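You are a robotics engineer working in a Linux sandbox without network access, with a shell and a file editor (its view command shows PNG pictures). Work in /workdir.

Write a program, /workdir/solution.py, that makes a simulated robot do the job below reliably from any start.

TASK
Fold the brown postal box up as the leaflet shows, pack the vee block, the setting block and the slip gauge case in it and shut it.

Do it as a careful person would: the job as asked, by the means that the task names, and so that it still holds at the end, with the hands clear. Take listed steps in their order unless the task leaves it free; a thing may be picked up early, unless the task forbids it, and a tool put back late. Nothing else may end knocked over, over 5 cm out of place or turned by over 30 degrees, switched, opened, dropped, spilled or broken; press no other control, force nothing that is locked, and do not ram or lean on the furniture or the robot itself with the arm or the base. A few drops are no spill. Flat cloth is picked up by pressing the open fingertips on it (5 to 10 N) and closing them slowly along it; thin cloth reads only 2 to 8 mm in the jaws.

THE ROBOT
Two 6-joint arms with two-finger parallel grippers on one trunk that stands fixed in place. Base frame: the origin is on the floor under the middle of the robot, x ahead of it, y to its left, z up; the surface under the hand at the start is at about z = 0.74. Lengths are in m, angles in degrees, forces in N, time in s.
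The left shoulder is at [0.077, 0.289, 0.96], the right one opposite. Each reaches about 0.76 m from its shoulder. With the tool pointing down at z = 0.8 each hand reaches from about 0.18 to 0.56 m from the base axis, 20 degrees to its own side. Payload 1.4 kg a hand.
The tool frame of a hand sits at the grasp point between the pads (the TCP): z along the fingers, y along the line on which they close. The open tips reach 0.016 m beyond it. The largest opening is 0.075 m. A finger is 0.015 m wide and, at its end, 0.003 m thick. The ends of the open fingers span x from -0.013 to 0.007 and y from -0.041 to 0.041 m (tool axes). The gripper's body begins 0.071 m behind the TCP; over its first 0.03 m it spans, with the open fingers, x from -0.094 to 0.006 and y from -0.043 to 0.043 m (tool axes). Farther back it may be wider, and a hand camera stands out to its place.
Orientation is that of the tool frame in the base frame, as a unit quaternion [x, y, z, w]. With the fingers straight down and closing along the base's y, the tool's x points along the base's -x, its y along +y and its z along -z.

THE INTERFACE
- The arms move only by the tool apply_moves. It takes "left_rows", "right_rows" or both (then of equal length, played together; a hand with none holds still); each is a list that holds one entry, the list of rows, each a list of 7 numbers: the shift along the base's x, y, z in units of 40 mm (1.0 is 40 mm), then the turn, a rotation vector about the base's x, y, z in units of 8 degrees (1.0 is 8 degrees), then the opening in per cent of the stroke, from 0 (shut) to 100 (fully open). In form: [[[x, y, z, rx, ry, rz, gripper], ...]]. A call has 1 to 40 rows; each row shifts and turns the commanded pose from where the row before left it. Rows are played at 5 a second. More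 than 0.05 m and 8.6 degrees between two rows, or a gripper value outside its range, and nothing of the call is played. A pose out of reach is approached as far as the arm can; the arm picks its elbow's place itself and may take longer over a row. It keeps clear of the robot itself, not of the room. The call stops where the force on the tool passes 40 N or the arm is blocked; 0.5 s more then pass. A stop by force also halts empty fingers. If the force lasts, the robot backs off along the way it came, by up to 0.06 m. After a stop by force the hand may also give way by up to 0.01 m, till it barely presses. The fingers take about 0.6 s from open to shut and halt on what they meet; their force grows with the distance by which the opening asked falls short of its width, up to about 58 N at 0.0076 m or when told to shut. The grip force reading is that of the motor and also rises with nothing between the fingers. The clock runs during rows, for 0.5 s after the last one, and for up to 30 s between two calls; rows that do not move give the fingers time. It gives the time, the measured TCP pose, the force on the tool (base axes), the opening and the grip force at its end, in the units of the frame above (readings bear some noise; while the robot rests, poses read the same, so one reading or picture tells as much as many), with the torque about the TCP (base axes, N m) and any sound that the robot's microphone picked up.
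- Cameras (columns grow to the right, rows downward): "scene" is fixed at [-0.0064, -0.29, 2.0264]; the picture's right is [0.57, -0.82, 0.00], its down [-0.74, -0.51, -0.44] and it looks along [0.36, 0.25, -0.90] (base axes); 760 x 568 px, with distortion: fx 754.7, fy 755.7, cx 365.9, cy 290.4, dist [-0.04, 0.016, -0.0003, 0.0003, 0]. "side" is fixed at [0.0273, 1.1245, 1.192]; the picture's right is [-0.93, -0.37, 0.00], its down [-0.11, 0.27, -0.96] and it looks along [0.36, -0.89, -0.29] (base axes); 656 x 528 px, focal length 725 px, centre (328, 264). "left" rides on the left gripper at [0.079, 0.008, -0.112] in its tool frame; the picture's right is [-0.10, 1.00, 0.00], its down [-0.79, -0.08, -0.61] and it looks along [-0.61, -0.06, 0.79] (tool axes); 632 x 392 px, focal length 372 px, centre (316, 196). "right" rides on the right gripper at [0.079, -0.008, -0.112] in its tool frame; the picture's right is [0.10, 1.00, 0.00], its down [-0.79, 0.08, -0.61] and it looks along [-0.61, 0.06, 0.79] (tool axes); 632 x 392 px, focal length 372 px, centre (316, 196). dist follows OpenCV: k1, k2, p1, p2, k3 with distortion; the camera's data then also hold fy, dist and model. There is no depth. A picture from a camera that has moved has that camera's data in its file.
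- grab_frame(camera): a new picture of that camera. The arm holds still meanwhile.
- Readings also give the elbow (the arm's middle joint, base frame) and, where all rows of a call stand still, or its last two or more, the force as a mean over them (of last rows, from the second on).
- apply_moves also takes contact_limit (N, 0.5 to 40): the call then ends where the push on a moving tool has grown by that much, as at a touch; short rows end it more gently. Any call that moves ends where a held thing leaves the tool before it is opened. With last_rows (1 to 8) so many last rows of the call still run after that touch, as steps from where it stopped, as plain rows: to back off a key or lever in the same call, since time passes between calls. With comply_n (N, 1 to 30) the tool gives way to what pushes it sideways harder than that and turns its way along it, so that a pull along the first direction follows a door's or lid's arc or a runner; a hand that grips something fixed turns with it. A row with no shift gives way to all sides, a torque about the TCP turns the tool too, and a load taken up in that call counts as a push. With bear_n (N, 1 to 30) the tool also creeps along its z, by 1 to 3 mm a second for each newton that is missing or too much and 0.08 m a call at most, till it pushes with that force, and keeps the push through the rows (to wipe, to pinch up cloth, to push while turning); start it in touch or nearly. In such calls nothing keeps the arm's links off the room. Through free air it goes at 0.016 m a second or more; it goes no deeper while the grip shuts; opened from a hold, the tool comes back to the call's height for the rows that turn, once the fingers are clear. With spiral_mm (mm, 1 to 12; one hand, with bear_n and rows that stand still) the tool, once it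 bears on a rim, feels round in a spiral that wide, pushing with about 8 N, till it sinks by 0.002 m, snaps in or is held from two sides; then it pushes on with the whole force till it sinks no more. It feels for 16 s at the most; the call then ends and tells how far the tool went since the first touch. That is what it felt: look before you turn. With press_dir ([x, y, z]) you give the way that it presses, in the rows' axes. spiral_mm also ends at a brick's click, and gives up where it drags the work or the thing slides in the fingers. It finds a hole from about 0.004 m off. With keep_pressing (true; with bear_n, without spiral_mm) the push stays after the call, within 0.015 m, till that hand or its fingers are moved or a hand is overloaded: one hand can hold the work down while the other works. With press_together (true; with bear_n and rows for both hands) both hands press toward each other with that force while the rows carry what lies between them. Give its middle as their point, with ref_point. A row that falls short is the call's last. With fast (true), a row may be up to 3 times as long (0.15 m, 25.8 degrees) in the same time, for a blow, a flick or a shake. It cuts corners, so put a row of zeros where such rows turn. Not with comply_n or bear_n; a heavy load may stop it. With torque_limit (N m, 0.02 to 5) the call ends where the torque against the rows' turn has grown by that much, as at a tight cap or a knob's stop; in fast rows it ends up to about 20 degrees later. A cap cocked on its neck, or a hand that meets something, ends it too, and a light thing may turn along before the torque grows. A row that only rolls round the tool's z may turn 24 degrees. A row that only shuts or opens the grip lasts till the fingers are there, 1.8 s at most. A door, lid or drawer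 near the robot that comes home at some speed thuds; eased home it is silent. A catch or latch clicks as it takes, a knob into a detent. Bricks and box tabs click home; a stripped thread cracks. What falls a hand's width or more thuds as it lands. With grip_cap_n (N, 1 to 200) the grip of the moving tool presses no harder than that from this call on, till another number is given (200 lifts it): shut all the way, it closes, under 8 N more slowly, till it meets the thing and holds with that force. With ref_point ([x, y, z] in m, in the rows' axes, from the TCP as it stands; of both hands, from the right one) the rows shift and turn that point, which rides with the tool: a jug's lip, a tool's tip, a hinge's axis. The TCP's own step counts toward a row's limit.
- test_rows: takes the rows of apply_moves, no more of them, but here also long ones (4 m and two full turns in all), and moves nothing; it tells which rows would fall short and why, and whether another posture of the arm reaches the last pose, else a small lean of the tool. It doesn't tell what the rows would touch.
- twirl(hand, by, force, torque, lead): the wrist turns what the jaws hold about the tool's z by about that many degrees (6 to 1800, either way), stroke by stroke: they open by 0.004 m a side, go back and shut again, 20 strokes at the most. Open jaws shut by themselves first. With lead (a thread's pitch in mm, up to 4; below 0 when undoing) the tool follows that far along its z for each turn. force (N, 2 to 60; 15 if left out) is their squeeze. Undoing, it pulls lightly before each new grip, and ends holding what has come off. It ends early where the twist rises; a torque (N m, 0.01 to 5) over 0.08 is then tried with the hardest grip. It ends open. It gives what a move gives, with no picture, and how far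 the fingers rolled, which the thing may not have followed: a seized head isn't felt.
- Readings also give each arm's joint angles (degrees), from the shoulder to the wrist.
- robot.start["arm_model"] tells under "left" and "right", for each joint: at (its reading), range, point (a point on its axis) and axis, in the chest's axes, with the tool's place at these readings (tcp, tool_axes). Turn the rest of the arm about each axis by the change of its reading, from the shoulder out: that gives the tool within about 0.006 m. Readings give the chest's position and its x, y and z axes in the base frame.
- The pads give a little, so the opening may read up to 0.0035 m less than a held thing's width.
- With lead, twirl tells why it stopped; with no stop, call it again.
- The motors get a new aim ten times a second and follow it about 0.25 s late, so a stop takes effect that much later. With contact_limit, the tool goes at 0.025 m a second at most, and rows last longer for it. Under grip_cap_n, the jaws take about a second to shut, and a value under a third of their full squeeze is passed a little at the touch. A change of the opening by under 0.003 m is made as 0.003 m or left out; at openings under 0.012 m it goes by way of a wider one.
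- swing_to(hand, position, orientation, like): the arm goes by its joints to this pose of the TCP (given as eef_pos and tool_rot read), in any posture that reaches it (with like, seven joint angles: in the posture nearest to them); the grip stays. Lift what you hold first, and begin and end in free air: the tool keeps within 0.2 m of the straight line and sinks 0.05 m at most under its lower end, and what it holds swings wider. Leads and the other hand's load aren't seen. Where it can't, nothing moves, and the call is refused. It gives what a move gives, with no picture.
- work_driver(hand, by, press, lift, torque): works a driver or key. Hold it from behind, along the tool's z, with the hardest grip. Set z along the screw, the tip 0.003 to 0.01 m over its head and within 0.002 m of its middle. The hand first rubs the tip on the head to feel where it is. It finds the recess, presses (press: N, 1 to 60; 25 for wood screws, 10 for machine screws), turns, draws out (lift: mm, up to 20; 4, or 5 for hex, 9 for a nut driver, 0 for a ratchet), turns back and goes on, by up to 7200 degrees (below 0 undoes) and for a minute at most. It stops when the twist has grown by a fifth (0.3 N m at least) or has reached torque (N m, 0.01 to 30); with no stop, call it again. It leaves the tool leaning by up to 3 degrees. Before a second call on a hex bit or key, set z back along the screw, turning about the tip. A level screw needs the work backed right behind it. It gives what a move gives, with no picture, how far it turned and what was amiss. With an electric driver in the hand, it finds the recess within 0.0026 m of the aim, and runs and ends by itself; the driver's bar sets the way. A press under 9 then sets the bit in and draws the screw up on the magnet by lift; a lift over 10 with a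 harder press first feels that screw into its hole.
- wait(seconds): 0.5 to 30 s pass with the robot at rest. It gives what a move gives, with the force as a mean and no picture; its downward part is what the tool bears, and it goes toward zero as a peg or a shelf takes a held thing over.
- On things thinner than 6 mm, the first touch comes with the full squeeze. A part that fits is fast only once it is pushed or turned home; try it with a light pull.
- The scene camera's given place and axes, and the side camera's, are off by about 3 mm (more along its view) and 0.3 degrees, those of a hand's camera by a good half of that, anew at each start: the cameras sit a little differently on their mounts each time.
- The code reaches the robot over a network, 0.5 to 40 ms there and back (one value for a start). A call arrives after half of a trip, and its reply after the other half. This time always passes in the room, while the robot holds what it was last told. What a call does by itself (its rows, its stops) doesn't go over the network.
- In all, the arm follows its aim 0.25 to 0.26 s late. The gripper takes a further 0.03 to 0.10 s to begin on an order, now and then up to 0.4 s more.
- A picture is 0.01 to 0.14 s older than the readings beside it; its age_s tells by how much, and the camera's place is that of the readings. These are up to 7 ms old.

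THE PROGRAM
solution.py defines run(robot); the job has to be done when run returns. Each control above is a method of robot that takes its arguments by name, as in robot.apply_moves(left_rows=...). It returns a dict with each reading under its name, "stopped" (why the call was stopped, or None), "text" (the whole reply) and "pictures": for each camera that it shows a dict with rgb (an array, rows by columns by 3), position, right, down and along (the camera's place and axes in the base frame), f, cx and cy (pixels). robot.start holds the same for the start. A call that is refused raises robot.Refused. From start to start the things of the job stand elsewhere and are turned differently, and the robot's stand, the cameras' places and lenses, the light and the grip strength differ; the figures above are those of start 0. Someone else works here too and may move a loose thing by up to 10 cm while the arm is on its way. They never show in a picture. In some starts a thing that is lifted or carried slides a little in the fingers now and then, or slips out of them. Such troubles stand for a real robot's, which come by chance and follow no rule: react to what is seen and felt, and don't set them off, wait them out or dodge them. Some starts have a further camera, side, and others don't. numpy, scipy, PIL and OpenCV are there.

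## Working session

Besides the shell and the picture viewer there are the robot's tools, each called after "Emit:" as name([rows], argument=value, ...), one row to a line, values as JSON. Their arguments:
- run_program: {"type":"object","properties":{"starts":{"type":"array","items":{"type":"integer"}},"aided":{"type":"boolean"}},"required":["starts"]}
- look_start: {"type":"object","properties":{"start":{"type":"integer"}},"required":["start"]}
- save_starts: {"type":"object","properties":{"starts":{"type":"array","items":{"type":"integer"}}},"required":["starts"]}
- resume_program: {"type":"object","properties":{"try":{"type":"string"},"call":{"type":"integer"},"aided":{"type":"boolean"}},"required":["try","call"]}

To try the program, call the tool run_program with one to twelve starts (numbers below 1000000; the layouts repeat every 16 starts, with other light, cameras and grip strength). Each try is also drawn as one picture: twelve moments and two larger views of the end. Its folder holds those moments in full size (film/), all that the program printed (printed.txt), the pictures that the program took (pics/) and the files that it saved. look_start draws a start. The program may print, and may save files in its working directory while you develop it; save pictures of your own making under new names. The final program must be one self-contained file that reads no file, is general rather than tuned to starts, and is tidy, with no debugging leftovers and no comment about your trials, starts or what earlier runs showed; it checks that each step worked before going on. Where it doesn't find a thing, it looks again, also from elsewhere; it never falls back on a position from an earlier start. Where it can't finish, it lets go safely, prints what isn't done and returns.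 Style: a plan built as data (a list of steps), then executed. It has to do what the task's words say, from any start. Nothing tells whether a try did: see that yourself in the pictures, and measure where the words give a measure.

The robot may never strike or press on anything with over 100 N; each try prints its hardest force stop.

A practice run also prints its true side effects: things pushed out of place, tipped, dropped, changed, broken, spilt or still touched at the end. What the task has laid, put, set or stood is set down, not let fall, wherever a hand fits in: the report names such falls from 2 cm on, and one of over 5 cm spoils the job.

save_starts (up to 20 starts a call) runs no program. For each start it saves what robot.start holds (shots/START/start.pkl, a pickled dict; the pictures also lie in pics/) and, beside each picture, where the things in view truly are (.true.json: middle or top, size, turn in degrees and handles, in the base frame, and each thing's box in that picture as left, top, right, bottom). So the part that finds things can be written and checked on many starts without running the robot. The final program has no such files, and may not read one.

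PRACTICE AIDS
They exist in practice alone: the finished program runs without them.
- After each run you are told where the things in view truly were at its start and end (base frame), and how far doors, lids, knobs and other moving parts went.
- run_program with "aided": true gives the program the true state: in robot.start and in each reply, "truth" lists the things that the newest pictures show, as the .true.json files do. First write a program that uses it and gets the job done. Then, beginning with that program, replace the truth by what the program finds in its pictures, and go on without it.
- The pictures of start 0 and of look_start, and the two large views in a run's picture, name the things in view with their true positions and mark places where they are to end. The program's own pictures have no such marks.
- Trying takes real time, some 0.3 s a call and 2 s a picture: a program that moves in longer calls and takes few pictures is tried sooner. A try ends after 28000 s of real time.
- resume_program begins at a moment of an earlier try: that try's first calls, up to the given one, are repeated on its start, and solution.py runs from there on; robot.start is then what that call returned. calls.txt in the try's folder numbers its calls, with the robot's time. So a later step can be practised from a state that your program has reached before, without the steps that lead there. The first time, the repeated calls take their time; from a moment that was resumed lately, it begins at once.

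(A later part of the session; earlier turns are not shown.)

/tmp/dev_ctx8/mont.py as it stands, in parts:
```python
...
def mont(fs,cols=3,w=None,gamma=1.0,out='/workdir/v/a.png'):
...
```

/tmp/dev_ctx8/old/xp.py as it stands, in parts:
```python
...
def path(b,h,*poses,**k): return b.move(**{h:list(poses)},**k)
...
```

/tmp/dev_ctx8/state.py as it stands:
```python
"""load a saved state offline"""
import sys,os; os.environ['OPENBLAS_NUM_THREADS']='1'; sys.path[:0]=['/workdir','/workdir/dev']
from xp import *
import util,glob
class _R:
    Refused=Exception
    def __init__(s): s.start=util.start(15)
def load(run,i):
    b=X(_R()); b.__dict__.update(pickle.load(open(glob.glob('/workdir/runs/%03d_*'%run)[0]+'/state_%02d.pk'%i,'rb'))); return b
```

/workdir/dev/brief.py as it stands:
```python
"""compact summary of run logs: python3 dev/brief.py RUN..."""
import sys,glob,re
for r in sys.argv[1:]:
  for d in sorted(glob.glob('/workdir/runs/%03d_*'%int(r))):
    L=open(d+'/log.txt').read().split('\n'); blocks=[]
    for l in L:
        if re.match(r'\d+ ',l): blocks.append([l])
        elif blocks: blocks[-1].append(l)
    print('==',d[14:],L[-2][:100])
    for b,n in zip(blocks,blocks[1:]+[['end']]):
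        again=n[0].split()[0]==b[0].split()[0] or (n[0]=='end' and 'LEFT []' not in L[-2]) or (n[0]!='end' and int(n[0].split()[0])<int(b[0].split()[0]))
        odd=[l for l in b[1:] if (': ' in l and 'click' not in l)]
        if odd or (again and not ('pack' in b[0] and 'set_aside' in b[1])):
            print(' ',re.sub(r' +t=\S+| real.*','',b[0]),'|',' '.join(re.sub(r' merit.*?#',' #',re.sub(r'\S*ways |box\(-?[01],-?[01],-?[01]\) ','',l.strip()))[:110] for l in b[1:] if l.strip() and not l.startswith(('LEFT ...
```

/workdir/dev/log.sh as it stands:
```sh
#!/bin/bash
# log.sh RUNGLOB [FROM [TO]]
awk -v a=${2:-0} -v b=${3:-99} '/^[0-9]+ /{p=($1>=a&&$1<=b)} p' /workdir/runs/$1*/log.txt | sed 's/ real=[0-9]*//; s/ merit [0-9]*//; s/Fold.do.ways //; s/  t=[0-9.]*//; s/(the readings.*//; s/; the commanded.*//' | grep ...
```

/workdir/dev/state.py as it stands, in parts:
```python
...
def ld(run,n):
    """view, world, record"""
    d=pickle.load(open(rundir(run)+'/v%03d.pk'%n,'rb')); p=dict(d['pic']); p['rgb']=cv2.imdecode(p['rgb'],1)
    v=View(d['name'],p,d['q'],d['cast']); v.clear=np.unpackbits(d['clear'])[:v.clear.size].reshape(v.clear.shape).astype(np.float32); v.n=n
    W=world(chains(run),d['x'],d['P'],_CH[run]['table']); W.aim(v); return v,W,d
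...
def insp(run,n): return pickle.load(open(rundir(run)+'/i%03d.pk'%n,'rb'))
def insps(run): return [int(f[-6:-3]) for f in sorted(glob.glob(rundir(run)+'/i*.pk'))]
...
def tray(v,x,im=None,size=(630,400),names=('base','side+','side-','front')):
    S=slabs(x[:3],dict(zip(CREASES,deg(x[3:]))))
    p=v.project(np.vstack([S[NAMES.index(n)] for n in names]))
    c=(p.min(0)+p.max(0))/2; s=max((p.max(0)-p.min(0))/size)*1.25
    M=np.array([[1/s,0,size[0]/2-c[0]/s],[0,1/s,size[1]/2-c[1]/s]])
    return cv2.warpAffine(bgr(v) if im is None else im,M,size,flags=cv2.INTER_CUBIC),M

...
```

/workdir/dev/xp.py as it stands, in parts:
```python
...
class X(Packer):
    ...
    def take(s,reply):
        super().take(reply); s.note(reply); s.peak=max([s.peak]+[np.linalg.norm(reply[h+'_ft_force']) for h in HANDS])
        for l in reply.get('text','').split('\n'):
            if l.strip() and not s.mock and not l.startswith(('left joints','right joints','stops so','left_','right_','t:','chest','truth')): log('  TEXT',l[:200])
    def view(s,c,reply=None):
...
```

Emit:
run_program(starts=[18,20,26,28,21,22], aided=true)

```text
start 18: the program ran to its end; ended at 1327 s after 597 calls; force stops 3, the hardest at 40 N; side effects: none; picture: runs/134_start18/film.png
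truly, at the start (base frame, m): brown postal box middle [0.536, 0.079, 0.741], turned 134.0 degrees; vee block middle [0.641, -0.195, 0.752], turned 4.0 degrees; brown postal box inside top [0.535, 0.078, 0.743], turned 134.0 degrees; setting block middle [0.576, -0.114, 0.75], turned 121.0 degrees; slip gauge case middle [0.718, -0.002, 0.751], turned 96.0 degrees; brown postal box right back ear middle [0.402, 0.088, 0.741], turned to 0.0 degrees (shut 90.0, open 0.0); brown postal box right lid wing middle [0.345, 0.019, 0.741], turned to 0.0 degrees (shut 90.0, open 0.0); brown postal box right side middle [0.466, 0.151, 0.741], turned to 0.0 degrees (shut 90.0, open 0.0); brown postal box lid middle [0.41, -0.044, 0.741], turned to -0.0 degrees (shut 90.0, open 0.0); brown postal box back wall middle [0.471, 0.015, 0.741], turned to -0.0 degrees (shut 90.0, open 0.0); brown postal box lid flap middle [0.352, -0.101, 0.741], turned to -0.0 degrees (shut 90.0, open 0.0); brown postal box right front ear middle [0.532, 0.215, 0.741], turned to -0.0 degrees (shut 90.0, open 0.0); brown postal box left lid wing middle [0.472, -0.111, 0.741], turned to 0.0 degrees (shut 90.0, open 0.0); brown postal box left back ear middle [0.542, -0.056, 0.741], turned to 0.0 degrees (shut 90.0, open 0.0); brown postal box front wall middle [0.601, 0.142, 0.741], turned to -0.0 degrees (shut 90.0, open 0.0); brown postal box wall top middle [0.617, 0.158, 0.741], turned to -0.0 degrees (shut 90.0, open 0.0)
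truly, at the end (base frame, m): brown postal box middle [0.442, 0.065, 0.741], turned -14.0 degrees; vee block middle [0.474, 0.034, 0.755], turned -14.0 degrees; brown postal box inside top [0.443, 0.066, 0.743], turned -14.0 degrees; setting block middle [0.406, 0.044, 0.753], turned 167.0 degrees; slip gauge case middle [0.451, 0.1, 0.754], turned 167.0 degrees; brown postal box left back ear middle [0.401, 0.146, 0.76], turned to 89.3 degrees (shut 90.0, open 0.0); brown postal box back wall middle [0.46, 0.135, 0.761], turned to 86.9 degrees (shut 90.0, open 0.0); brown postal box left lid wing middle [0.369, 0.088, 0.762], turned to 92.5 degrees (shut 90.0, open 0.0); brown postal box left side middle [0.363, 0.085, 0.761], turned to 90.0 degrees (shut 90.0, open 0.0); brown postal box wall top middle [0.425, -0.002, 0.779], turned to 91.5 degrees (shut 90.0, open 0.0); brown postal box left front ear middle [0.369, 0.012, 0.76], turned to 89.5 degrees (shut 90.0, open 0.0); brown postal box front wall middle [0.425, -0.005, 0.761], turned to 89.2 degrees (shut 90.0, open 0.0); brown postal box lid middle [0.444, 0.071, 0.776], turned to 95.9 degrees (shut 90.0, open 0.0); brown postal box inner wall middle [0.426, 0.002, 0.761], turned to 87.5 degrees (shut 90.0, open 0.0); brown postal box right back ear middle [0.517, 0.117, 0.76], turned to 89.3 degrees (shut 90.0, open 0.0); brown postal box lid flap middle [0.427, 0.006, 0.758], turned to 83.4 degrees (shut 90.0, open 0.0)
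truly, parts that move: brown postal box right back ear turns from 90 (shut) to 0 (open) degrees: 0 at the start, -78.8 to 89.3 on the way, 89.3 at the end; brown postal box right lid wing turns from 90 (shut) to 0 (open) degrees: 0 at the start, 0 to 172 on the way, 93.5 at the end; brown postal box right side turns from 90 (shut) to 0 (open) degrees: 0 at the start, 0 to 163.2 on the way, 90.4 at the end; brown postal box lid turns from 90 (shut) to 0 (open) degrees: -0 at the start, -0.6 to 95.9 on the way, 95.9 at the end; brown postal box back wall turns from 90 (shut) to 0 (open) degrees: -0 at the start, -0.2 to 90.7 on the way, 86.9 at the end; brown postal box lid flap turns from 90 (shut) to 0 (open) degrees: -0 at the start, -1.4 to 88.5 on the way, 83.4 at the end; brown postal box right front ear turns from 90 (shut) to 0 (open) degrees: -0 at the start, -78.8 to 90 on the way, 89.5 at the end; brown postal box left lid wing turns from 90 (shut) to 0 (open) degrees: 0 at the start, -0.1 to 172 on the way, 92.5 at the end
left: []

start 20: the program ran to its end; ended at 1231 s after 567 calls; force stops 6, the hardest at 40 N; side effects: none; picture: runs/134_start20/film.png
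truly, at the start (base frame, m): brown postal box middle [0.377, 0.148, 0.741], turned -55.0 degrees; vee block middle [0.652, -0.135, 0.752], turned -51.0 degrees; brown postal box inside top [0.378, 0.149, 0.743], turned -55.0 degrees; setting block middle [0.594, -0.062, 0.75], turned -152.0 degrees; slip gauge case middle [0.717, -0.023, 0.751], turned 67.0 degrees; brown postal box left side middle [0.319, 0.23, 0.741], turned to 0.0 degrees (shut 90.0, open 0.0); brown postal box left back ear middle [0.393, 0.282, 0.741], turned to 0.0 degrees (shut 90.0, open 0.0); brown postal box left front ear middle [0.244, 0.177, 0.741], turned to 0.0 degrees (shut 90.0, open 0.0); brown postal box back wall middle [0.451, 0.2, 0.741], turned to -0.0 degrees (shut 90.0, open 0.0); brown postal box front wall middle [0.303, 0.096, 0.741], turned to -0.0 degrees (shut 90.0, open 0.0); brown postal box wall top middle [0.284, 0.083, 0.741], turned to 0.0 degrees (shut 90.0, open 0.0); brown postal box inner wall middle [0.266, 0.07, 0.741], turned to 0.0 degrees (shut 90.0, open 0.0); brown postal box right side middle [0.435, 0.066, 0.741], turned to 0.0 degrees (shut 90.0, open 0.0); brown postal box left lid wing middle [0.471, 0.326, 0.741], turned to 0.0 degrees (shut 90.0, open 0.0); brown postal box lid middle [0.521, 0.25, 0.741], turned to 0.0 degrees (shut 90.0, open 0.0); brown postal box right back ear middle [0.508, 0.118, 0.741], turned to 0.0 degrees (shut 90.0, open 0.0)
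truly, at the end (base frame, m): brown postal box middle [0.41, 0.131, 0.741], turned 1.0 degrees; vee block middle [0.449, 0.111, 0.755], turned -89.0 degrees; brown postal box inside top [0.41, 0.133, 0.743], turned 1.0 degrees; setting block middle [0.378, 0.106, 0.753], turned -177.0 degrees; slip gauge case middle [0.417, 0.172, 0.754], turned 1.0 degrees; brown postal box left back ear middle [0.35, 0.199, 0.76], turned to 89.2 degrees (shut 90.0, open 0.0); brown postal box back wall middle [0.41, 0.204, 0.761], turned to 86.6 degrees (shut 90.0, open 0.0); brown postal box right back ear middle [0.47, 0.201, 0.76], turned to 89.2 degrees (shut 90.0, open 0.0); brown postal box left lid wing middle [0.334, 0.135, 0.765], turned to 91.5 degrees (shut 90.0, open 0.0); brown postal box lid middle [0.41, 0.139, 0.779], turned to 93.5 degrees (shut 90.0, open 0.0); brown postal box left side middle [0.329, 0.131, 0.761], turned to 89.8 degrees (shut 90.0, open 0.0); brown postal box right lid wing middle [0.487, 0.137, 0.765], turned to 91.3 degrees (shut 90.0, open 0.0); brown postal box right side middle [0.492, 0.132, 0.761], turned to 89.4 degrees (shut 90.0, open 0.0); brown postal box wall top middle [0.411, 0.063, 0.779], turned to 89.6 degrees (shut 90.0, open 0.0); brown postal box left front ear middle [0.353, 0.062, 0.76], turned to 89.5 degrees (shut 90.0, open 0.0); brown postal box lid flap middle [0.411, 0.071, 0.764], turned to 85.7 degrees (shut 90.0, open 0.0)
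truly, parts that move: brown postal box left side turns from 90 (shut) to 0 (open) degrees: 0 at the start, -0.1 to 151.8 on the way, 89.8 at the end; brown postal box left back ear turns from 90 (shut) to 0 (open) degrees: 0 at the start, -40.6 to 90.1 on the way, 89.2 at the end; brown postal box left front ear turns from 90 (shut) to 0 (open) degrees: 0 at the start, -36.9 to 117.1 on the way, 89.5 at the end; brown postal box back wall turns from 90 (shut) to 0 (open) degrees: -0 at the start, -0.2 to 90.7 on the way, 86.6 at the end; brown postal box front wall turns from 90 (shut) to 0 (open) degrees: -0 at the start, -0 to 90.8 on the way, 89.2 at the end; brown postal box wall top turns from 90 (shut) to 0 (open) degrees: 0 at the start, 0 to 98 on the way, 89.6 at the end; brown postal box inner wall turns from 90 (shut) to 0 (open) degrees: 0 at the start, 0 to 111.8 on the way, 89.4 at the end; brown postal box right side turns from 90 (shut) to 0 (open) degrees: 0 at the start, 0 to 154.1 on the way, 89.4 at the end
left: []

start 26: the program ran to its end; ended at 1309 s after 596 calls; force stops 0; side effects: none; picture: runs/134_start26/film.png
truly, at the start (base frame, m): brown postal box middle [0.454, 0.24, 0.741], turned -18.0 degrees; vee block middle [0.722, 0.026, 0.752], turned 140.0 degrees; brown postal box inside top [0.455, 0.242, 0.743], turned -18.0 degrees; setting block middle [0.466, -0.09, 0.75], turned 66.0 degrees; slip gauge case middle [0.558, 0.012, 0.751], turned 5.0 degrees; brown postal box left front ear middle [0.33, 0.184, 0.741], turned to 0.0 degrees (shut 90.0, open 0.0); brown postal box left side middle [0.358, 0.271, 0.741], turned to 0.0 degrees (shut 90.0, open 0.0); brown postal box front wall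 middle [0.426, 0.154, 0.741], turned to -0.0 degrees (shut 90.0, open 0.0); brown postal box wall top middle [0.419, 0.132, 0.741], turned to 0.0 degrees (shut 90.0, open 0.0); brown postal box inner wall middle [0.412, 0.112, 0.741], turned to 0.0 degrees (shut 90.0, open 0.0); brown postal box left back ear middle [0.387, 0.357, 0.741], turned to 0.0 degrees (shut 90.0, open 0.0); brown postal box back wall middle [0.482, 0.326, 0.741], turned to -0.0 degrees (shut 90.0, open 0.0); brown postal box right front ear middle [0.521, 0.122, 0.741], turned to 0.0 degrees (shut 90.0, open 0.0); brown postal box right side middle [0.55, 0.209, 0.741], turned to 0.0 degrees (shut 90.0, open 0.0); brown postal box left lid wing middle [0.423, 0.438, 0.741], turned to 0.0 degrees (shut 90.0, open 0.0); brown postal box right back ear middle [0.577, 0.295, 0.741], turned to 0.0 degrees (shut 90.0, open 0.0)
truly, at the end (base frame, m): brown postal box middle [0.452, 0.085, 0.741], turned -12.0 degrees; vee block middle [0.603, -0.05, 0.752], turned 72.0 degrees; brown postal box inside top [0.452, 0.087, 0.743], turned -12.0 degrees; setting block middle [0.466, -0.09, 0.75], turned 66.0 degrees; slip gauge case middle [0.553, -0.167, 0.751], turned 15.0 degrees; brown postal box left lid wing middle [0.409, 0.248, 0.815], turned to 91.5 degrees (shut 90.0, open 0.0); brown postal box lid flap middle [0.496, 0.288, 0.855], turned to 66.0 degrees (shut 90.0, open 0.0); brown postal box lid middle [0.485, 0.238, 0.802], turned to 0.6 degrees (shut 90.0, open 0.0); brown postal box left back ear middle [0.408, 0.166, 0.761], turned to 85.2 degrees (shut 90.0, open 0.0); brown postal box right lid wing middle [0.558, 0.216, 0.815], turned to 92.1 degrees (shut 90.0, open 0.0);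 brown postal box back wall middle [0.47, 0.17, 0.753], turned to 35.1 degrees (shut 90.0, open 0.0); brown postal box left side middle [0.372, 0.102, 0.761], turned to 89.5 degrees (shut 90.0, open 0.0); brown postal box right back ear middle [0.526, 0.141, 0.76], turned to 83.9 degrees (shut 90.0, open 0.0); brown postal box wall top middle [0.438, 0.018, 0.78], turned to 89.9 degrees (shut 90.0, open 0.0); brown postal box left front ear middle [0.381, 0.03, 0.761], turned to 89.5 degrees (shut 90.0, open 0.0); brown postal box front wall middle [0.437, 0.015, 0.761], turned to 89.2 degrees (shut 90.0, open 0.0)
truly, parts that move: brown postal box left front ear turns from 90 (shut) to 0 (open) degrees: 0 at the start, -38.5 to 90 on the way, 89.5 at the end; brown postal box left side turns from 90 (shut) to 0 (open) degrees: 0 at the start, -0.4 to 152.5 on the way, 89.5 at the end; brown postal box front wall turns from 90 (shut) to 0 (open) degrees: -0 at the start, -0 to 90.8 on the way, 89.2 at the end; brown postal box wall top turns from 90 (shut) to 0 (open) degrees: 0 at the start, 0 to 97.5 on the way, 89.9 at the end; brown postal box inner wall turns from 90 (shut) to 0 (open) degrees: 0 at the start, 0 to 112 on the way, 89 at the end; brown postal box left back ear turns from 90 (shut) to 0 (open) degrees: 0 at the start, -42 to 88.9 on the way, 85.2 at the end; brown postal box back wall turns from 90 (shut) to 0 (open) degrees: -0 at the start, -0.3 to 83.6 on the way, 35.1 at the end; brown postal box right front ear turns from 90 (shut) to 0 (open) degrees: 0 at the start, -56.8 to 90 on the way, 89.5 at the end
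left: ['pack the vee block']

start 28: the program ran to its end; ended at 1103 s after 501 calls; force stops 0; side effects: none; picture: runs/134_start28/film.png
truly, at the start (base frame, m): brown postal box middle [0.358, 0.067, 0.741], turned -76.0 degrees; vee block middle [0.475, -0.22, 0.752], turned 118.0 degrees; brown postal box inside top [0.36, 0.067, 0.743], turned -76.0 degrees; setting block middle [0.633, -0.103, 0.75], turned 36.0 degrees; slip gauge case middle [0.507, -0.126, 0.751], turned 161.0 degrees; brown postal box left side middle [0.333, 0.164, 0.741], turned to 0.0 degrees (shut 90.0, open 0.0); brown postal box left front ear middle [0.245, 0.141, 0.741], turned to 0.0 degrees (shut 90.0, open 0.0); brown postal box right front ear middle [0.295, -0.053, 0.741], turned to 0.0 degrees (shut 90.0, open 0.0); brown postal box front wall middle [0.27, 0.044, 0.741], turned to -0.0 degrees (shut 90.0, open 0.0); brown postal box wall top middle [0.249, 0.039, 0.741], turned to -0.0 degrees (shut 90.0, open 0.0); brown postal box inner wall middle [0.227, 0.033, 0.741], turned to 0.0 degrees (shut 90.0, open 0.0); brown postal box left back ear middle [0.421, 0.186, 0.741], turned to 0.0 degrees (shut 90.0, open 0.0); brown postal box right side middle [0.383, -0.031, 0.741], turned to 0.0 degrees (shut 90.0, open 0.0); brown postal box back wall middle [0.446, 0.089, 0.741], turned to -0.0 degrees (shut 90.0, open 0.0); brown postal box right back ear middle [0.471, -0.008, 0.741], turned to 0.0 degrees (shut 90.0, open 0.0); brown postal box left lid wing middle [0.509, 0.199, 0.741], turned to 0.0 degrees (shut 90.0, open 0.0)
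truly, at the end (base frame, m): brown postal box middle [0.404, 0.069, 0.741], turned -14.0 degrees; vee block middle [0.432, 0.031, 0.755], turned 76.0 degrees; brown postal box inside top [0.405, 0.07, 0.743], turned -14.0 degrees; setting block middle [0.366, 0.05, 0.753], turned -13.0 degrees; slip gauge case middle [0.413, 0.103, 0.754], turned 167.0 degrees; brown postal box left back ear middle [0.362, 0.149, 0.76], turned to 89.2 degrees (shut 90.0, open 0.0); brown postal box back wall middle [0.421, 0.139, 0.761], turned to 86.8 degrees (shut 90.0, open 0.0); brown postal box left lid wing middle [0.331, 0.092, 0.763], turned to 90.6 degrees (shut 90.0, open 0.0); brown postal box left side middle [0.325, 0.088, 0.761], turned to 89.6 degrees (shut 90.0, open 0.0); brown postal box right back ear middle [0.479, 0.121, 0.76], turned to 89.2 degrees (shut 90.0, open 0.0); brown postal box lid middle [0.406, 0.076, 0.777], turned to 95.3 degrees (shut 90.0, open 0.0); brown postal box wall top middle [0.388, 0.002, 0.779], turned to 89.5 degrees (shut 90.0, open 0.0); brown postal box front wall middle [0.387, -0.001, 0.761], turned to 89.2 degrees (shut 90.0, open 0.0); brown postal box left front ear middle [0.332, 0.016, 0.76], turned to 89.5 degrees (shut 90.0, open 0.0); brown postal box inner wall middle [0.389, 0.006, 0.761], turned to 89.4 degrees (shut 90.0, open 0.0); brown postal box lid flap middle [0.39, 0.01, 0.76], turned to 84.0 degrees (shut 90.0, open 0.0)
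truly, parts that move: brown postal box left side turns from 90 (shut) to 0 (open) degrees: 0 at the start, 0 to 150.4 on the way, 89.6 at the end; brown postal box left front ear turns from 90 (shut) to 0 (open) degrees: 0 at the start, -34.7 to 91.6 on the way, 89.5 at the end; brown postal box right front ear turns from 90 (shut) to 0 (open) degrees: 0 at the start, -54.2 to 90 on the way, 89.5 at the end; brown postal box front wall turns from 90 (shut) to 0 (open) degrees: -0 at the start, -0 to 90.8 on the way, 89.2 at the end; brown postal box wall top turns from 90 (shut) to 0 (open) degrees: -0 at the start, -0 to 97.9 on the way, 89.5 at the end; brown postal box inner wall turns from 90 (shut) to 0 (open) degrees: 0 at the start, 0 to 112 on the way, 89.4 at the end; brown postal box left back ear turns from 90 (shut) to 0 (open) degrees: 0 at the start, -39.4 to 89.2 on the way, 89.2 at the end; brown postal box right side turns from 90 (shut) to 0 (open) degrees: 0 at the start, 0 to 156.1 on the way, 89.7 at the end
left: []

start 21: the program ran to its end; ended at 1176 s after 531 calls; force stops 0; side effects: none; picture: runs/134_start21/film.png
truly, at the start (base frame, m): brown postal box middle [0.327, 0.159, 0.741], turned 156.0 degrees; vee block middle [0.552, 0.074, 0.752], turned 115.0 degrees; brown postal box inside top [0.326, 0.157, 0.743], turned 156.0 degrees; setting block middle [0.387, -0.158, 0.75], turned -143.0 degrees; slip gauge case middle [0.68, 0.029, 0.751], turned -40.0 degrees; brown postal box left lid wing middle [0.338, -0.041, 0.741], turned to 0.0 degrees (shut 90.0, open 0.0); brown postal box lid flap middle [0.223, -0.076, 0.741], turned to 0.0 degrees (shut 90.0, open 0.0); brown postal box lid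 middle [0.255, -0.002, 0.741], turned to -0.0 degrees (shut 90.0, open 0.0); brown postal box left back ear middle [0.382, 0.036, 0.741], turned to 0.0 degrees (shut 90.0, open 0.0); brown postal box back wall middle [0.29, 0.076, 0.741], turned to -0.0 degrees (shut 90.0, open 0.0); brown postal box right side middle [0.235, 0.2, 0.741], turned to 0.0 degrees (shut 90.0, open 0.0); brown postal box front wall middle [0.364, 0.242, 0.741], turned to -0.0 degrees (shut 90.0, open 0.0); brown postal box right front ear middle [0.272, 0.284, 0.741], turned to 0.0 degrees (shut 90.0, open 0.0); brown postal box wall top middle [0.373, 0.262, 0.741], turned to -0.0 degrees (shut 90.0, open 0.0); brown postal box left side middle [0.419, 0.118, 0.741], turned to 0.0 degrees (shut 90.0, open 0.0); brown postal box inner wall middle [0.382, 0.283, 0.741], turned to 0.0 degrees (shut 90.0, open 0.0)
truly, at the end (base frame, m): brown postal box middle [0.405, 0.075, 0.741], turned -14.0 degrees; vee block middle [0.434, 0.043, 0.755], turned 76.0 degrees; brown postal box inside top [0.406, 0.077, 0.743], turned -14.0 degrees; setting block middle [0.37, 0.06, 0.753], turned 166.0 degrees; slip gauge case middle [0.411, 0.113, 0.754], turned -14.0 degrees; box leaflet middle [0.566, 0.438, 0.873], turned -69.0 degrees; brown postal box left back ear middle [0.364, 0.156, 0.76], turned to 89.3 degrees (shut 90.0, open 0.0); brown postal box back wall middle [0.423, 0.146, 0.761], turned to 86.9 degrees (shut 90.0, open 0.0); brown postal box left lid wing middle [0.333, 0.099, 0.762], turned to 93.7 degrees (shut 90.0, open 0.0); brown postal box left side middle [0.326, 0.095, 0.761], turned to 90.1 degrees (shut 90.0, open 0.0); brown postal box lid middle [0.407, 0.082,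 0.776], turned to 95.9 degrees (shut 90.0, open 0.0); brown postal box wall top middle [0.389, 0.009, 0.779], turned to 89.4 degrees (shut 90.0, open 0.0); brown postal box front wall middle [0.388, 0.006, 0.761], turned to 89.2 degrees (shut 90.0, open 0.0); brown postal box left front ear middle [0.333, 0.023, 0.76], turned to 89.5 degrees (shut 90.0, open 0.0); brown postal box inner wall middle [0.39, 0.013, 0.761], turned to 89.5 degrees (shut 90.0, open 0.0); brown postal box right front ear middle [0.445, -0.005, 0.76], turned to 89.5 degrees (shut 90.0, open 0.0)
truly, parts that move: brown postal box left lid wing turns from 90 (shut) to 0 (open) degrees: 0 at the start, 0 to 172 on the way, 93.7 at the end; brown postal box lid flap turns from 90 (shut) to 0 (open) degrees: 0 at the start, -1.4 to 97.3 on the way, 83.4 at the end; brown postal box lid turns from 90 (shut) to 0 (open) degrees: -0 at the start, -0.2 to 95.9 on the way, 95.9 at the end; brown postal box left back ear turns from 90 (shut) to 0 (open) degrees: 0 at the start, -54.8 to 90.1 on the way, 89.3 at the end; brown postal box back wall turns from 90 (shut) to 0 (open) degrees: -0 at the start, -0.3 to 90.7 on the way, 86.9 at the end; brown postal box right side turns from 90 (shut) to 0 (open) degrees: 0 at the start, 0 to 152.2 on the way, 90 at the end; brown postal box front wall turns from 90 (shut) to 0 (open) degrees: -0 at the start, -0 to 90.8 on the way, 89.2 at the end; brown postal box right front ear turns from 90 (shut) to 0 (open) degrees: 0 at the start, -40.8 to 92.8 on the way, 89.5 at the end
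left: []

start 22: the program ran to its end; ended at 903 s after 388 calls; force stops 0; side effects: none; picture: runs/134_start22/film.png
truly, at the start (base frame, m): brown postal box middle [0.359, 0.158, 0.741], turned -47.0 degrees; vee block middle [0.534, 0.017, 0.752], turned -32.0 degrees; brown postal box inside top [0.36, 0.159, 0.743], turned -47.0 degrees; setting block middle [0.544, -0.197, 0.75], turned 86.0 degrees; slip gauge case middle [0.636, 0.139, 0.751], turned 136.0 degrees; brown postal box back wall middle [0.425, 0.22, 0.741], turned to -0.0 degrees (shut 90.0, open 0.0); brown postal box left back ear middle [0.357, 0.293, 0.741], turned to 0.0 degrees (shut 90.0, open 0.0); brown postal box left side middle [0.29, 0.232, 0.741], turned to 0.0 degrees (shut 90.0, open 0.0); brown postal box right front ear middle [0.36, 0.022, 0.741], turned to 0.0 degrees (shut 90.0, open 0.0); brown postal box lid middle [0.488, 0.278, 0.741], turned to 0.0 degrees (shut 90.0, open 0.0); brown postal box right back ear middle [0.493, 0.146, 0.741], turned to 0.0 degrees (shut 90.0, open 0.0); brown postal box left lid wing middle [0.428, 0.346, 0.741], turned to 0.0 degrees (shut 90.0, open 0.0); brown postal box right side middle [0.427, 0.084, 0.741], turned to 0.0 degrees (shut 90.0, open 0.0); brown postal box front wall middle [0.292, 0.096, 0.741], turned to -0.0 degrees (shut 90.0, open 0.0); brown postal box left front ear middle [0.223, 0.169, 0.741], turned to 0.0 degrees (shut 90.0, open 0.0); brown postal box inner wall middle [0.26, 0.066, 0.741], turned to 0.0 degrees (shut 90.0, open 0.0)
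truly, at the end (base frame, m): brown postal box middle [0.403, 0.082, 0.742], turned 23.0 degrees; vee block middle [0.625, -0.128, 0.752], turned -73.0 degrees; brown postal box inside top [0.403, 0.084, 0.743], turned 23.0 degrees; setting block middle [0.544, -0.197, 0.75], turned 86.0 degrees; slip gauge case middle [0.62, -0.021, 0.751], turned 151.0 degrees; brown postal box lid flap middle [0.303, 0.319, 0.742], turned to 0.0 degrees (shut 90.0, open 0.0); brown postal box lid middle [0.334, 0.244, 0.742], turned to 0.0 degrees (shut 90.0, open 0.0); brown postal box right lid wing middle [0.417, 0.282, 0.742], turned to 0.0 degrees (shut 90.0, open 0.0); brown postal box left lid wing middle [0.25, 0.211, 0.742], turned to 0.1 degrees (shut 90.0, open 0.0); brown postal box right back ear middle [0.435, 0.172, 0.765], turned to 84.9 degrees (shut 90.0, open 0.0); brown postal box back wall middle [0.368, 0.166, 0.741], turned to -0.0 degrees (shut 90.0, open 0.0); box leaflet middle [0.583, 0.497, 0.873], turned -49.0 degrees; brown postal box left back ear middle [0.317, 0.121, 0.764], turned to 85.8 degrees (shut 90.0, open 0.0); brown postal box left front ear middle [0.374, -0.008, 0.765], turned to 82.8 degrees (shut 90.0, open 0.0); brown postal box inner wall middle [0.444, -0.013, 0.793], turned to 5.8 degrees (shut 90.0, open 0.0); brown postal box right side middle [0.482, 0.116, 0.76], turned to 77.2 degrees (shut 90.0, open 0.0)
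truly, parts that move: brown postal box back wall turns from 90 (shut) to 0 (open) degrees: -0 at the start, -0.1 to 0.1 on the way, -0 at the end; brown postal box left back ear turns from 90 (shut) to 0 (open) degrees: 0 at the start, -45.4 to 85.9 on the way, 85.8 at the end; brown postal box left side turns from 90 (shut) to 0 (open) degrees: 0 at the start, 0 to 153.5 on the way, 77.7 at the end; brown postal box right front ear turns from 90 (shut) to 0 (open) degrees: 0 at the start, -27.9 to 125.3 on the way, 83 at the end; brown postal box lid turns from 90 (shut) to 0 (open) degrees: 0 at the start, 0 to 0.1 on the way, 0 at the end; brown postal box right back ear turns from 90 (shut) to 0 (open) degrees: 0 at the start, -24.3 to 85.1 on the way, 84.9 at the end; brown postal box left lid wing turns from 90 (shut) to 0 (open) degrees: 0 at the start, 0 to 0.1 on the way, 0.1 at the end; brown postal box right side turns from 90 (shut) to 0 (open) degrees: 0 at the start, 0 to 145.9 on the way, 77.2 at the end
left: ['bend its top over']
```

```bash
cd /workdir; python3 dev/brief.py 134 | grep -v "click, click => " | cut -c1-300
```

```text
== 134_start18 LEFT [] t=1327 real=1712
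  7 fold the side+ over call=122 | left room 18 #14 (400,104,129) => i50 box(-3,0,-0) s+=67 peak 12 | err s+-6
  7 fold the side+ over call=132 | left room 17 #14 (402,102,129) fold the side+ over: stopped in row 27 (left hand): the force on the tool passed its limit at 40 N (the readin => i54 box(-23,-3,-3) s+=71 peak 6 | err s+-6
  8 crease the side+ call=146 | right room 17 #2 (418,87,126) => i58 box(-8,0,-0) s+=85 be+=-18 peak 27 | err s+-5
  11 turn the front ear- in call=210 | move_box.by_grip left room 30 #14 (394,114,-22) => i85 box(3,2,-1) peak 5 right room 12 #8 (402,73,23) => i89 fe-=81 peak 17
  16 roll the inner wall over call=291 | right room 14 #6 (406,71,23) TEXT heard: click, click roll the inner wall over: stopped in row 2 (right hand): the force on the tool passed its limit at 40 N (the r => i113 box(-2,-1,0) fr=89 tp=80 in=98 peak 25 | err tp+10 in-8
  26 pack the setting block call=438 | shifts.by_grip right setting block room 6 #83 (438,66,-13) (575,-114,120) -> (527,-155,-163)
  27 pack the slip gauge case call=478 | shifts.by_push right slip gauge case room 14 #95 (438,65,-14) sight v169 corr (6,1,1) (15,110) (721,2,98) -> (682,97,115)
  27 pack the slip gauge case call=487 | shifts.by_push left slip gauge case room 8 #71 (438,65,-14) sight v172 corr (2,-1,-3) pack the slip gauge case: stopped in row 4 (left hand): the force on the tool passed its limit at 40 N (the re => i173 bk=29 peak 15 | err w-+15
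  27 pack the slip gauge case call=503 | shifts.by_push left slip gauge case room 11 #91 (438,67,-13) sight v177 corr (3,0,-0) (180,70) (674,108,-66) -> (647,173,112)
  27 pack the slip gauge case call=513 | shifts.by_push left slip gauge case room 15 #107 (438,67,-13) sight v180 corr (3,1,1) (330,70) (644,179,-67) -> (639,100,111)
  27 pack the slip gauge case call=522 | shifts.by_push left slip gauge case room 19 #45 (438,67,-13) sight v183 corr (4,-3,-1) (330,70) (637,102,111) -> (655,174,112)
  27 pack the slip gauge case call=530 | shifts.by_push left slip gauge case room 20 #107 (438,67,-13) sight v186 corr (3,0,-3) (135,70) (652,180,112) -> (631,110,112)
  27 pack the slip gauge case call=539 | shifts.by_push left slip gauge case room 19 #25 (438,67,-13) sight v189 corr (3,-5,-3) (150,70) (630,111,112) -> (619,39,113)
  27 pack the slip gauge case call=548 | shifts.by_push right slip gauge case room 6 #91 (438,67,-13) sight v192 corr (5,-1,-1) (150,110) (619,42,113) -> (607,-79,113)
  27 pack the slip gauge case call=557 | shifts.by_push right slip gauge case room 18 #108 (438,67,-13) (90,110) (606,-77,113) -> (497,-123,113)
== 134_start20 LEFT [] t=1230 real=1622
  3 fold the side- over call=63 | left room 17 #14 (403,87,-54) fold the side- over: stopped in row 26 (left hand): the force on the tool passed its limit at 40 N (the readin => i29 box(42,11,0) s-=67 peak 6
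  4 crease the side- call=77 | move_box.by_grip left room 19 #40 (436,59,-54) => i34 box(1,-3,0) peak 5 left room 17 #14 (398,88,-55) crease the side-: stopped in row 26 (left hand): the force on the tool passed its limit at 40 N (the readings  => i38 box(44,11,-0) s-=70 peak 9
  4 crease the side- call=100 | move_box.by_grip left room 17 #12 (433,58,-55) => i43 box(2,-4,0) peak 5 left room 16 #14 (398,86,-55) crease the side-: stopped in row 24 (left hand): the force on the tool passed its limit at 40 N (the readings  => i47 box(41,10,-0) peak 6
  4 crease the side- call=123 | move_box.by_grip left room 21 #64 (430,58,-55) => i52 box(0,3,1) peak 6 left room 16 #14 (402,92,-54) crease the side-: stopped in row 26 (left hand): the force on the tool passed its limit at 40 N (the readings  => i56 box(48,12,0) s-=76 peak 6
  16 roll the inner wall over call=318 | right room 19 #0 (404,112,24) roll the inner wall over: stopped in row 2 (right hand): the force on the tool passed its limit at 40 N (the r => i123 fe-=90 fe+=90 fr=90 tp=76 in=103 peak 28 | err tp+14 in-13
  25 pack the vee block call=442 | move_box.by_grip left room 33 #14 (403,133,26) => i165 peak 6 | err w-+26 shifts.by_push right vee block room 20 #49 (401,131,3) (90,110) (644,-132,129) -> (561,-211,41)
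  27 pack the slip gauge case call=500 | shifts.by_push left slip gauge case room 10 #93 (402,132,3) sight v184 corr (5,2,-2) (180,110) (713,-14,68) -> (682,-125,75)
  27 pack the slip gauge case call=510 | shifts.by_push right slip gauge case room 18 #71 (402,132,3) sight v187 corr (-1,-3,1) pack the slip gauge case: stopped in row 4 (right hand): the force on the tool passed its limit at 40 N (the r => i188 peak 13 | err fr-14 w-+23
  27 pack the slip gauge case call=526 | shifts.by_push right slip gauge case room 19 #69 (402,132,2) (90,110) (665,-123,72) -> (561,-92,74)
== 134_start21 LEFT [] t=1176 real=1594
  6 haul the side+ up call=119 | left room 19 #36 (364,92,130) haul the side+ up: the box has been moved => i44 peak 26
  10 turn the back ear+ in call=186 | move_box.by_grip left room 20 #14 (399,75,55) => i70 box(2,5,1) peak 10 left room 10 #8 (362,95,1) => i74 be+=81 peak 17
  10 turn the back ear+ in call=207 | left room 16 #9 (361,96,1) => i78 s+=78 peak 17
  20 turn the wing- in call=364 | left room 9 #89 (413,88,25) sight v126 corr (0,3,0) => i127 box(5,-2,3) w-=67 peak 19
  27 pack the slip gauge case call=483 | shifts.by_push left slip gauge case room 4 #9 (403,75,-13) sight v169 corr (7,5,3) (90,110) (685,36,143) -> (615,-58,-41)
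  27 pack the slip gauge case call=492 | shifts.by_push right slip gauge case room 20 #49 (403,75,-13) sight v172 corr (5,2,1) (270,110) (619,-55,-40) -> (542,-147,-40)
== 134_start22 LEFT ['bend its top over'] t=903 real=1145
  0 find the blank and the items call=0 | TEXT head pan, tilt: [7.9, 59.7] TEXT head pan, tilt: [7.9, 59.7] TEXT head pan, tilt: [7.9, 59.7] TEXT head pan, tilt: [7.9, 59.7] TEXT head pan, tilt: [7.9, 59.7] TEXT head pan, tilt: [7.9, 59.7] TEXT head pan, tilt: [7.9, 59.7] TEXT head pan, tilt: [7.9, 
  1 lift the back ear- call=25 | move_box.by_touch left room 40 #0 (355,164,-47) TEXT head pan, tilt: [7.9, 59.7] TEXT head pan, tilt: [7.9, 59.7] TEXT head pan, tilt: [7.9, 59.7] TEXT head pan, tilt: [7.9, 59.7] TEXT head pan, tilt: [7.9, 59.7] TEXT head pan, tilt: [7.9, 59.7] => i17 box(1,2,1) pea
  2 haul the side- up call=51 | left room 15 #36 (361,152,-46) TEXT head pan, tilt: [7.9, 59.7] TEXT head pan, tilt: [7.9, 59.7] TEXT head pan, tilt: [7.9, 59.7] sight v24 corr (0,4,2) TEXT head pan, tilt: [7.9, 59.7] TEXT head pan, tilt: [7.9, 59.7] TEXT head pan, tilt: [7.9, 59.7] TEXT head pan, t
  3 fold the side- over call=64 | left room 29 #14 (362,151,-46) TEXT head pan, tilt: [7.9, 59.7] sight v28 corr (3,2,0) TEXT head pan, tilt: [7.9, 59.7] TEXT head pan, tilt: [7.9, 59.7] TEXT head pan, tilt: [7.9, 59.7] TEXT head pan, tilt: [7.9, 59.7] TEXT head pan, tilt: [7.9, 59.7] => i29 s-=71 p
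  4 crease the side- call=74 | left room 27 #14 (364,152,-46) TEXT head pan, tilt: [7.9, 59.7] TEXT head pan, tilt: [7.9, 59.7] TEXT head pan, tilt: [7.9, 59.7] TEXT head pan, tilt: [7.9, 59.7] TEXT head pan, tilt: [7.9, 59.7] TEXT head pan, tilt: [7.9, 59.7] TEXT head pan, tilt: [7.9, 59.7] => i33 
  5 lift the front ear+ call=85 | shifts.by_grip right vee block room 25 #72 (365,151,-46) TEXT head pan, tilt: [7.9, 59.7] sight v37 corr (1,-5,-2) TEXT head pan, tilt: [7.9, 59.7] TEXT head pan, tilt: [7.9, 59.7] TEXT head pan, tilt: [7.9, 59.7] TEXT head pan, tilt: [7.9, 59.7] TEXT head pan, tilt
  6 haul the side+ up call=145 | right room 19 #18 (402,50,-54) TEXT head pan, tilt: [7.9, 59.7] TEXT head pan, tilt: [7.9, 59.7] TEXT head pan, tilt: [7.9, 59.7] TEXT head pan, tilt: [7.9, 59.7] TEXT head pan, tilt: [7.9, 59.7] TEXT head pan, tilt: [7.9, 59.7] TEXT head pan, tilt: [7.9, 59.7] TEXT 
  7 fold the side+ over call=158 | left room 30 #15 (402,51,-54) TEXT head pan, tilt: [7.9, 59.7] sight v55 corr (-1,-3,-0) TEXT head pan, tilt: [7.9, 59.7] TEXT head pan, tilt: [7.9, 59.7] TEXT head pan, tilt: [7.9, 59.7] TEXT head pan, tilt: [7.9, 59.7] TEXT head pan, tilt: [7.9, 59.7] TEXT head p
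  8 crease the side+ call=169 | left room 25 #15 (398,59,-54) TEXT head pan, tilt: [7.9, 59.7] TEXT head pan, tilt: [7.9, 59.7] TEXT head pan, tilt: [7.9, 59.7] TEXT head pan, tilt: [7.9, 59.7] TEXT head pan, tilt: [7.9, 59.7] TEXT head pan, tilt: [7.9, 59.7] TEXT head pan, tilt: [7.9, 59.7] => i60 
  9 turn the back ear- in call=180 | move_box.by_grip left room 20 #40 (378,90,-54) TEXT head pan, tilt: [7.9, 59.7] TEXT head pan, tilt: [7.9, 59.7] TEXT head pan, tilt: [7.9, 59.7] TEXT head pan, tilt: [7.9, 59.7] => i65 box(2,-1,-1) peak 4 left room 20 #7 (402,68,-25) TEXT head pan, tilt: [7.9, 5
  10 turn the back ear+ in call=201 | left room 17 #2 (402,68,-25) TEXT head pan, tilt: [7.9, 59.7] TEXT head pan, tilt: [7.9, 59.7] TEXT head pan, tilt: [7.9, 59.7] sight v72 corr (0,-3,0) TEXT head pan, tilt: [7.9, 59.7] TEXT head pan, tilt: [7.9, 59.7] TEXT head pan, tilt: [7.9, 59.7] TEXT head p
  11 turn the front ear- in call=213 | move_box.by_grip left room 33 #14 (402,69,-24) TEXT head pan, tilt: [7.9, 59.7] TEXT head pan, tilt: [7.9, 59.7] TEXT head pan, tilt: [7.9, 59.7] TEXT head pan, tilt: [7.9, 59.7] => i78 box(-4,1,-1) peak 5 right room 16 #4 (396,89,23) TEXT head pan, tilt: [7.9,
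  12 turn the front ear+ in call=234 | left room 18 #5 (396,89,23) TEXT head pan, tilt: [7.9, 59.7] TEXT head pan, tilt: [7.9, 59.7] TEXT head pan, tilt: [7.9, 59.7] sight v85 corr (-4,2,-1) TEXT head pan, tilt: [7.9, 59.7] TEXT head pan, tilt: [7.9, 59.7] TEXT head pan, tilt: [7.9, 59.7] TEXT head 
  13 bend the front up call=246 | right room 34 #12 (396,89,23) TEXT head pan, tilt: [7.9, 59.7] TEXT head pan, tilt: [7.9, 59.7] TEXT head pan, tilt: [7.9, 59.7] TEXT head pan, tilt: [7.9, 59.7] => i90 box(2,0,-0) s-=88 fr=20 peak 7
  14 raise the front call=254 | right room 14 #70 (398,90,23) TEXT head pan, tilt: [7.9, 59.7] TEXT head pan, tilt: [7.9, 59.7] TEXT head pan, tilt: [7.9, 59.7] TEXT head pan, tilt: [7.9, 59.7] TEXT head pan, tilt: [7.9, 59.7] TEXT head pan, tilt: [7.9, 59.7] TEXT head pan, tilt: [7.9, 59.7] TEXT he
  15 bend its top over call=268 | right room 18 #4 (399,91,23) TEXT head pan, tilt: [7.9, 59.7] TEXT head pan, tilt: [7.9, 59.7] TEXT head pan, tilt: [7.9, 59.7] TEXT head pan, tilt: [7.9, 59.7] TEXT head pan, tilt: [7.9, 59.7] TEXT head pan, tilt: [7.9, 59.7] TEXT head pan, tilt: [7.9, 59.7] TEXT h
  15 bend its top over call=283 | right room 7 #8 (400,91,23) TEXT head pan, tilt: [7.9, 59.7] TEXT head pan, tilt: [7.9, 59.7] TEXT head pan, tilt: [7.9, 59.7] TEXT head pan, tilt: [7.9, 59.7] TEXT head pan, tilt: [7.9, 59.7] TEXT head pan, tilt: [7.9, 59.7] TEXT head pan, tilt: [7.9, 59.7] TEXT he
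  15 bend its top over call=298 | right room 17 #4 (400,90,23) TEXT head pan, tilt: [7.9, 59.7] TEXT head pan, tilt: [7.9, 59.7] TEXT head pan, tilt: [7.9, 59.7] TEXT head pan, tilt: [7.9, 59.7] TEXT head pan, tilt: [7.9, 59.7] TEXT head pan, tilt: [7.9, 59.7] TEXT head pan, tilt: [7.9, 59.7] TEXT h
  15 bend its top over call=313 | right room 7 #8 (400,90,23) TEXT head pan, tilt: [7.9, 59.7] TEXT head pan, tilt: [7.9, 59.7] TEXT head pan, tilt: [7.9, 59.7] TEXT head pan, tilt: [7.9, 59.7] TEXT head pan, tilt: [7.9, 59.7] TEXT head pan, tilt: [7.9, 59.7] TEXT head pan, tilt: [7.9, 59.7] TEXT he
  15 bend its top over call=328 | right room 17 #4 (400,90,23) TEXT head pan, tilt: [7.9, 59.7] TEXT head pan, tilt: [7.9, 59.7] TEXT head pan, tilt: [7.9, 59.7] TEXT head pan, tilt: [7.9, 59.7] TEXT head pan, tilt: [7.9, 59.7] TEXT head pan, tilt: [7.9, 59.7] TEXT head pan, tilt: [7.9, 59.7] TEXT h
  15 bend its top over call=343 | right room 16 #4 (400,89,23) TEXT head pan, tilt: [7.9, 59.7] TEXT head pan, tilt: [7.9, 59.7] TEXT head pan, tilt: [7.9, 59.7] TEXT head pan, tilt: [7.9, 59.7] TEXT head pan, tilt: [7.9, 59.7] TEXT head pan, tilt: [7.9, 59.7] TEXT head pan, tilt: [7.9, 59.7] TEXT h
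  15 bend its top over call=358 | right room 7 #8 (401,89,23) TEXT head pan, tilt: [7.9, 59.7] TEXT head pan, tilt: [7.9, 59.7] TEXT head pan, tilt: [7.9, 59.7] TEXT head pan, tilt: [7.9, 59.7] TEXT head pan, tilt: [7.9, 59.7] TEXT head pan, tilt: [7.9, 59.7] TEXT head pan, tilt: [7.9, 59.7] TEXT he
  15 bend its top over call=373 | right room 17 #4 (401,89,23) TEXT head pan, tilt: [7.9, 59.7] TEXT head pan, tilt: [7.9, 59.7] TEXT head pan, tilt: [7.9, 59.7] TEXT head pan, tilt: [7.9, 59.7] TEXT head pan, tilt: [7.9, 59.7] TEXT head pan, tilt: [7.9, 59.7] TEXT head pan, tilt: [7.9, 59.7] TEXT h
== 134_start26 LEFT ['pack the vee block'] t=1309 real=1597
  12 turn the front ear+ in call=215 | left room 15 #6 (407,167,40) turn the front ear+ in: the box has been moved => i83 box(-4,0,-1) s-=84 peak 16
  14 raise the front call=255 | right room 16 #74 (403,152,16) sight v99 corr (-7,5,1) => i100 peak 23
  14 raise the front call=269 | right room 16 #74 (404,152,16) sight v103 corr (-8,2,2) => i104 fr=32 peak 23 | err tp+10
  20 turn the wing- in call=374 | move_box.by_grip left room 25 #14 (414,152,17) sight v132 corr (3,1,-1) => i133 box(5,1,0) peak 6 left room 16 #89 (444,73,20) => i137 box(24,-1,10) w-=58 peak 18
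  25 pack the vee block call=467 | move_box.by_grip left room 32 #14 (408,131,25) => i169 box(2,-1,1) peak 7 shifts.by_push right vee block room 7 #157 (442,89,-13) sight v173 corr (7,8,2) (75,110) (717,36,51) -> (671,123,229)
  25 pack the vee block call=485 | shifts.by_push left vee block room 18 #111 (442,89,-13) (90,35) (661,128,49) -> (638,150,229)
  25 pack the vee block call=494 | shifts.by_push left vee block room 11 #124 (442,89,-13) sight v179 corr (5,1,1) (240,35) (632,155,49) -> (650,127,214)
  25 pack the vee block call=503 | shifts.by_push left vee block room 23 #67 (442,89,-13) (60,35) (640,130,34) -> (651,164,207)
  25 pack the vee block call=512 | shifts.by_push left vee block room 11 #87 (442,89,-13) (240,70) (641,168,26) -> (654,99,202)
  25 pack the vee block call=521 | shifts.by_push left vee block room 16 #67 (442,89,-13) (75,70) (644,102,21) -> (661,153,161)
  25 pack the vee block call=530 | shifts.by_push left vee block room 20 #87 (442,89,-13) sight v191 corr (2,0,-3) (270,70) (652,158,-20) -> (641,83,160)
  25 pack the vee block call=538 | shifts.by_push left vee block room 5 #7 (442,89,-13) sight v194 corr (3,-1,1) (90,70) (632,86,160) -> (617,15,160)
  25 pack the vee block call=547 | shifts.by_push right vee block room 16 #67 (442,89,-13) sight v197 corr (8,1,1) (90,70) (613,20,160) -> (603,-50,162)
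  25 pack the vee block call=556 | right vee block room 9 #106 (442,89,-13) pack the vee block: the vee block has been moved => i201 peak 14
  25 pack the vee block call=564 | right vee block room 6 #106 (442,88,-12) pack the vee block: the vee block has been moved => i206 peak 11
  25 pack the vee block call=572 | right vee block room 4 #102 (442,88,-12) pack the vee block: the vee block has been moved => i211 peak 10
  25 pack the vee block call=580 | right vee block room 9 #106 (441,88,-12) pack the vee block: the vee block has been moved => i216 peak 11
  25 pack the vee block call=588 | right vee block room 6 #48 (441,88,-12) pack the vee block: the vee block has been moved => i221 peak 8
== 134_start28 LEFT [] t=1102 real=1526
  3 fold the side- over call=62 | right room 29 #12 (386,64,-56) sight v28 corr (-4,0,-0) => i29 box(10,2,1) s-=65 peak 11
  26 pack the setting block call=434 | shifts.by_grip right setting block room 2 #37 (400,73,-13) (631,-98,36) -> (474,-136,22)
```

```bash
cd /workdir && sed -i "s/'stops so',/'stops so','head pan',/" dev/xp.py && sed -i '/TEXT head pan/d' runs/134_start22/log.txt && dev/log.sh 134_start22 8 15 | head -42; python3 - <<'E'
import sys; sys.path.insert(0,'dev')
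from state import *
r=(134,22); ims=[]
for n in insps(r)[-9:-6]:
    I=insp(r,n)
    for k in I['views'][1:3]:
        v,W,d=ld(r,k); ims.append(tray(v,I['true'],size=(480,300))[0])
mont(ims,2)
E
```

```text
8 crease the side+ call=169
  left room 25 (chest) #15 (398,59,-54)
    => i60 box(-37,2,-1) s+=82 be+=-10 peak 24
9 turn the back ear- in call=180
  move_box.by_grip left room 20 (joints) #40 (378,90,-54)
    => i65 box(2,-1,-1) peak 4
  left room 20 (joints 24) #7 (402,68,-25)
    => i69 box(0,0,-0) be-=86 peak 16
10 turn the back ear+ in call=201
  left room 17 (joints 25) #2 (402,68,-25)
    sight v72 corr (0,-3,0)
    => i73 box(-1,1,0) be+=85 peak 18
11 turn the front ear- in call=213
  move_box.by_grip left room 33 (joints) #14 (402,69,-24)
    => i78 box(-4,1,-1) peak 5
  right room 16 (joints 16) #4 (396,89,23)
    => i82 box(0,0,0) s-=84 fe-=81 peak 17
12 turn the front ear+ in call=234
  left room 18 (box 25) #5 (396,89,23)
    sight v85 corr (-4,2,-1)
    => i86 box(0,0,0) fe+=83 peak 17
13 bend the front up call=246
  right room 34 (box) #12 (396,89,23)
    => i90 box(2,0,-0) s-=88 fr=20 peak 7
14 raise the front call=254
  right room 14 (joints 14) #70 (398,90,23)
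    => i94 box(1,0,0) fr=45 peak 22
15 bend its top over call=268
  right room 18 (joints 38) #4 (399,91,23)
    => i98 box(0,0,-0) s-=78 s+=77 fr=54 tp=31 in=6 peak 20 | err tp+11 in-10
15 bend its top over call=283
  right room 7 (joints 8) #8 (400,91,23)
    => i102 box(0,-1,0) fr=45 peak 21 | err tp+14 in-17
15 bend its top over call=298
  right room 17 (joints 38) #4 (400,90,23)
    => i106 box(0,0,0) peak 21 | err tp+8 in-8
15 bend its top over call=313
  right room 7 (joints 8) #8 (400,90,23)
    => i110 box(0,0,0) peak 20 | err tp+8 in-7
15 bend its top over call=328
  right room 17 (joints 38) #4 (400,90,23)
    => i114 box(0,0,0) peak 21
```

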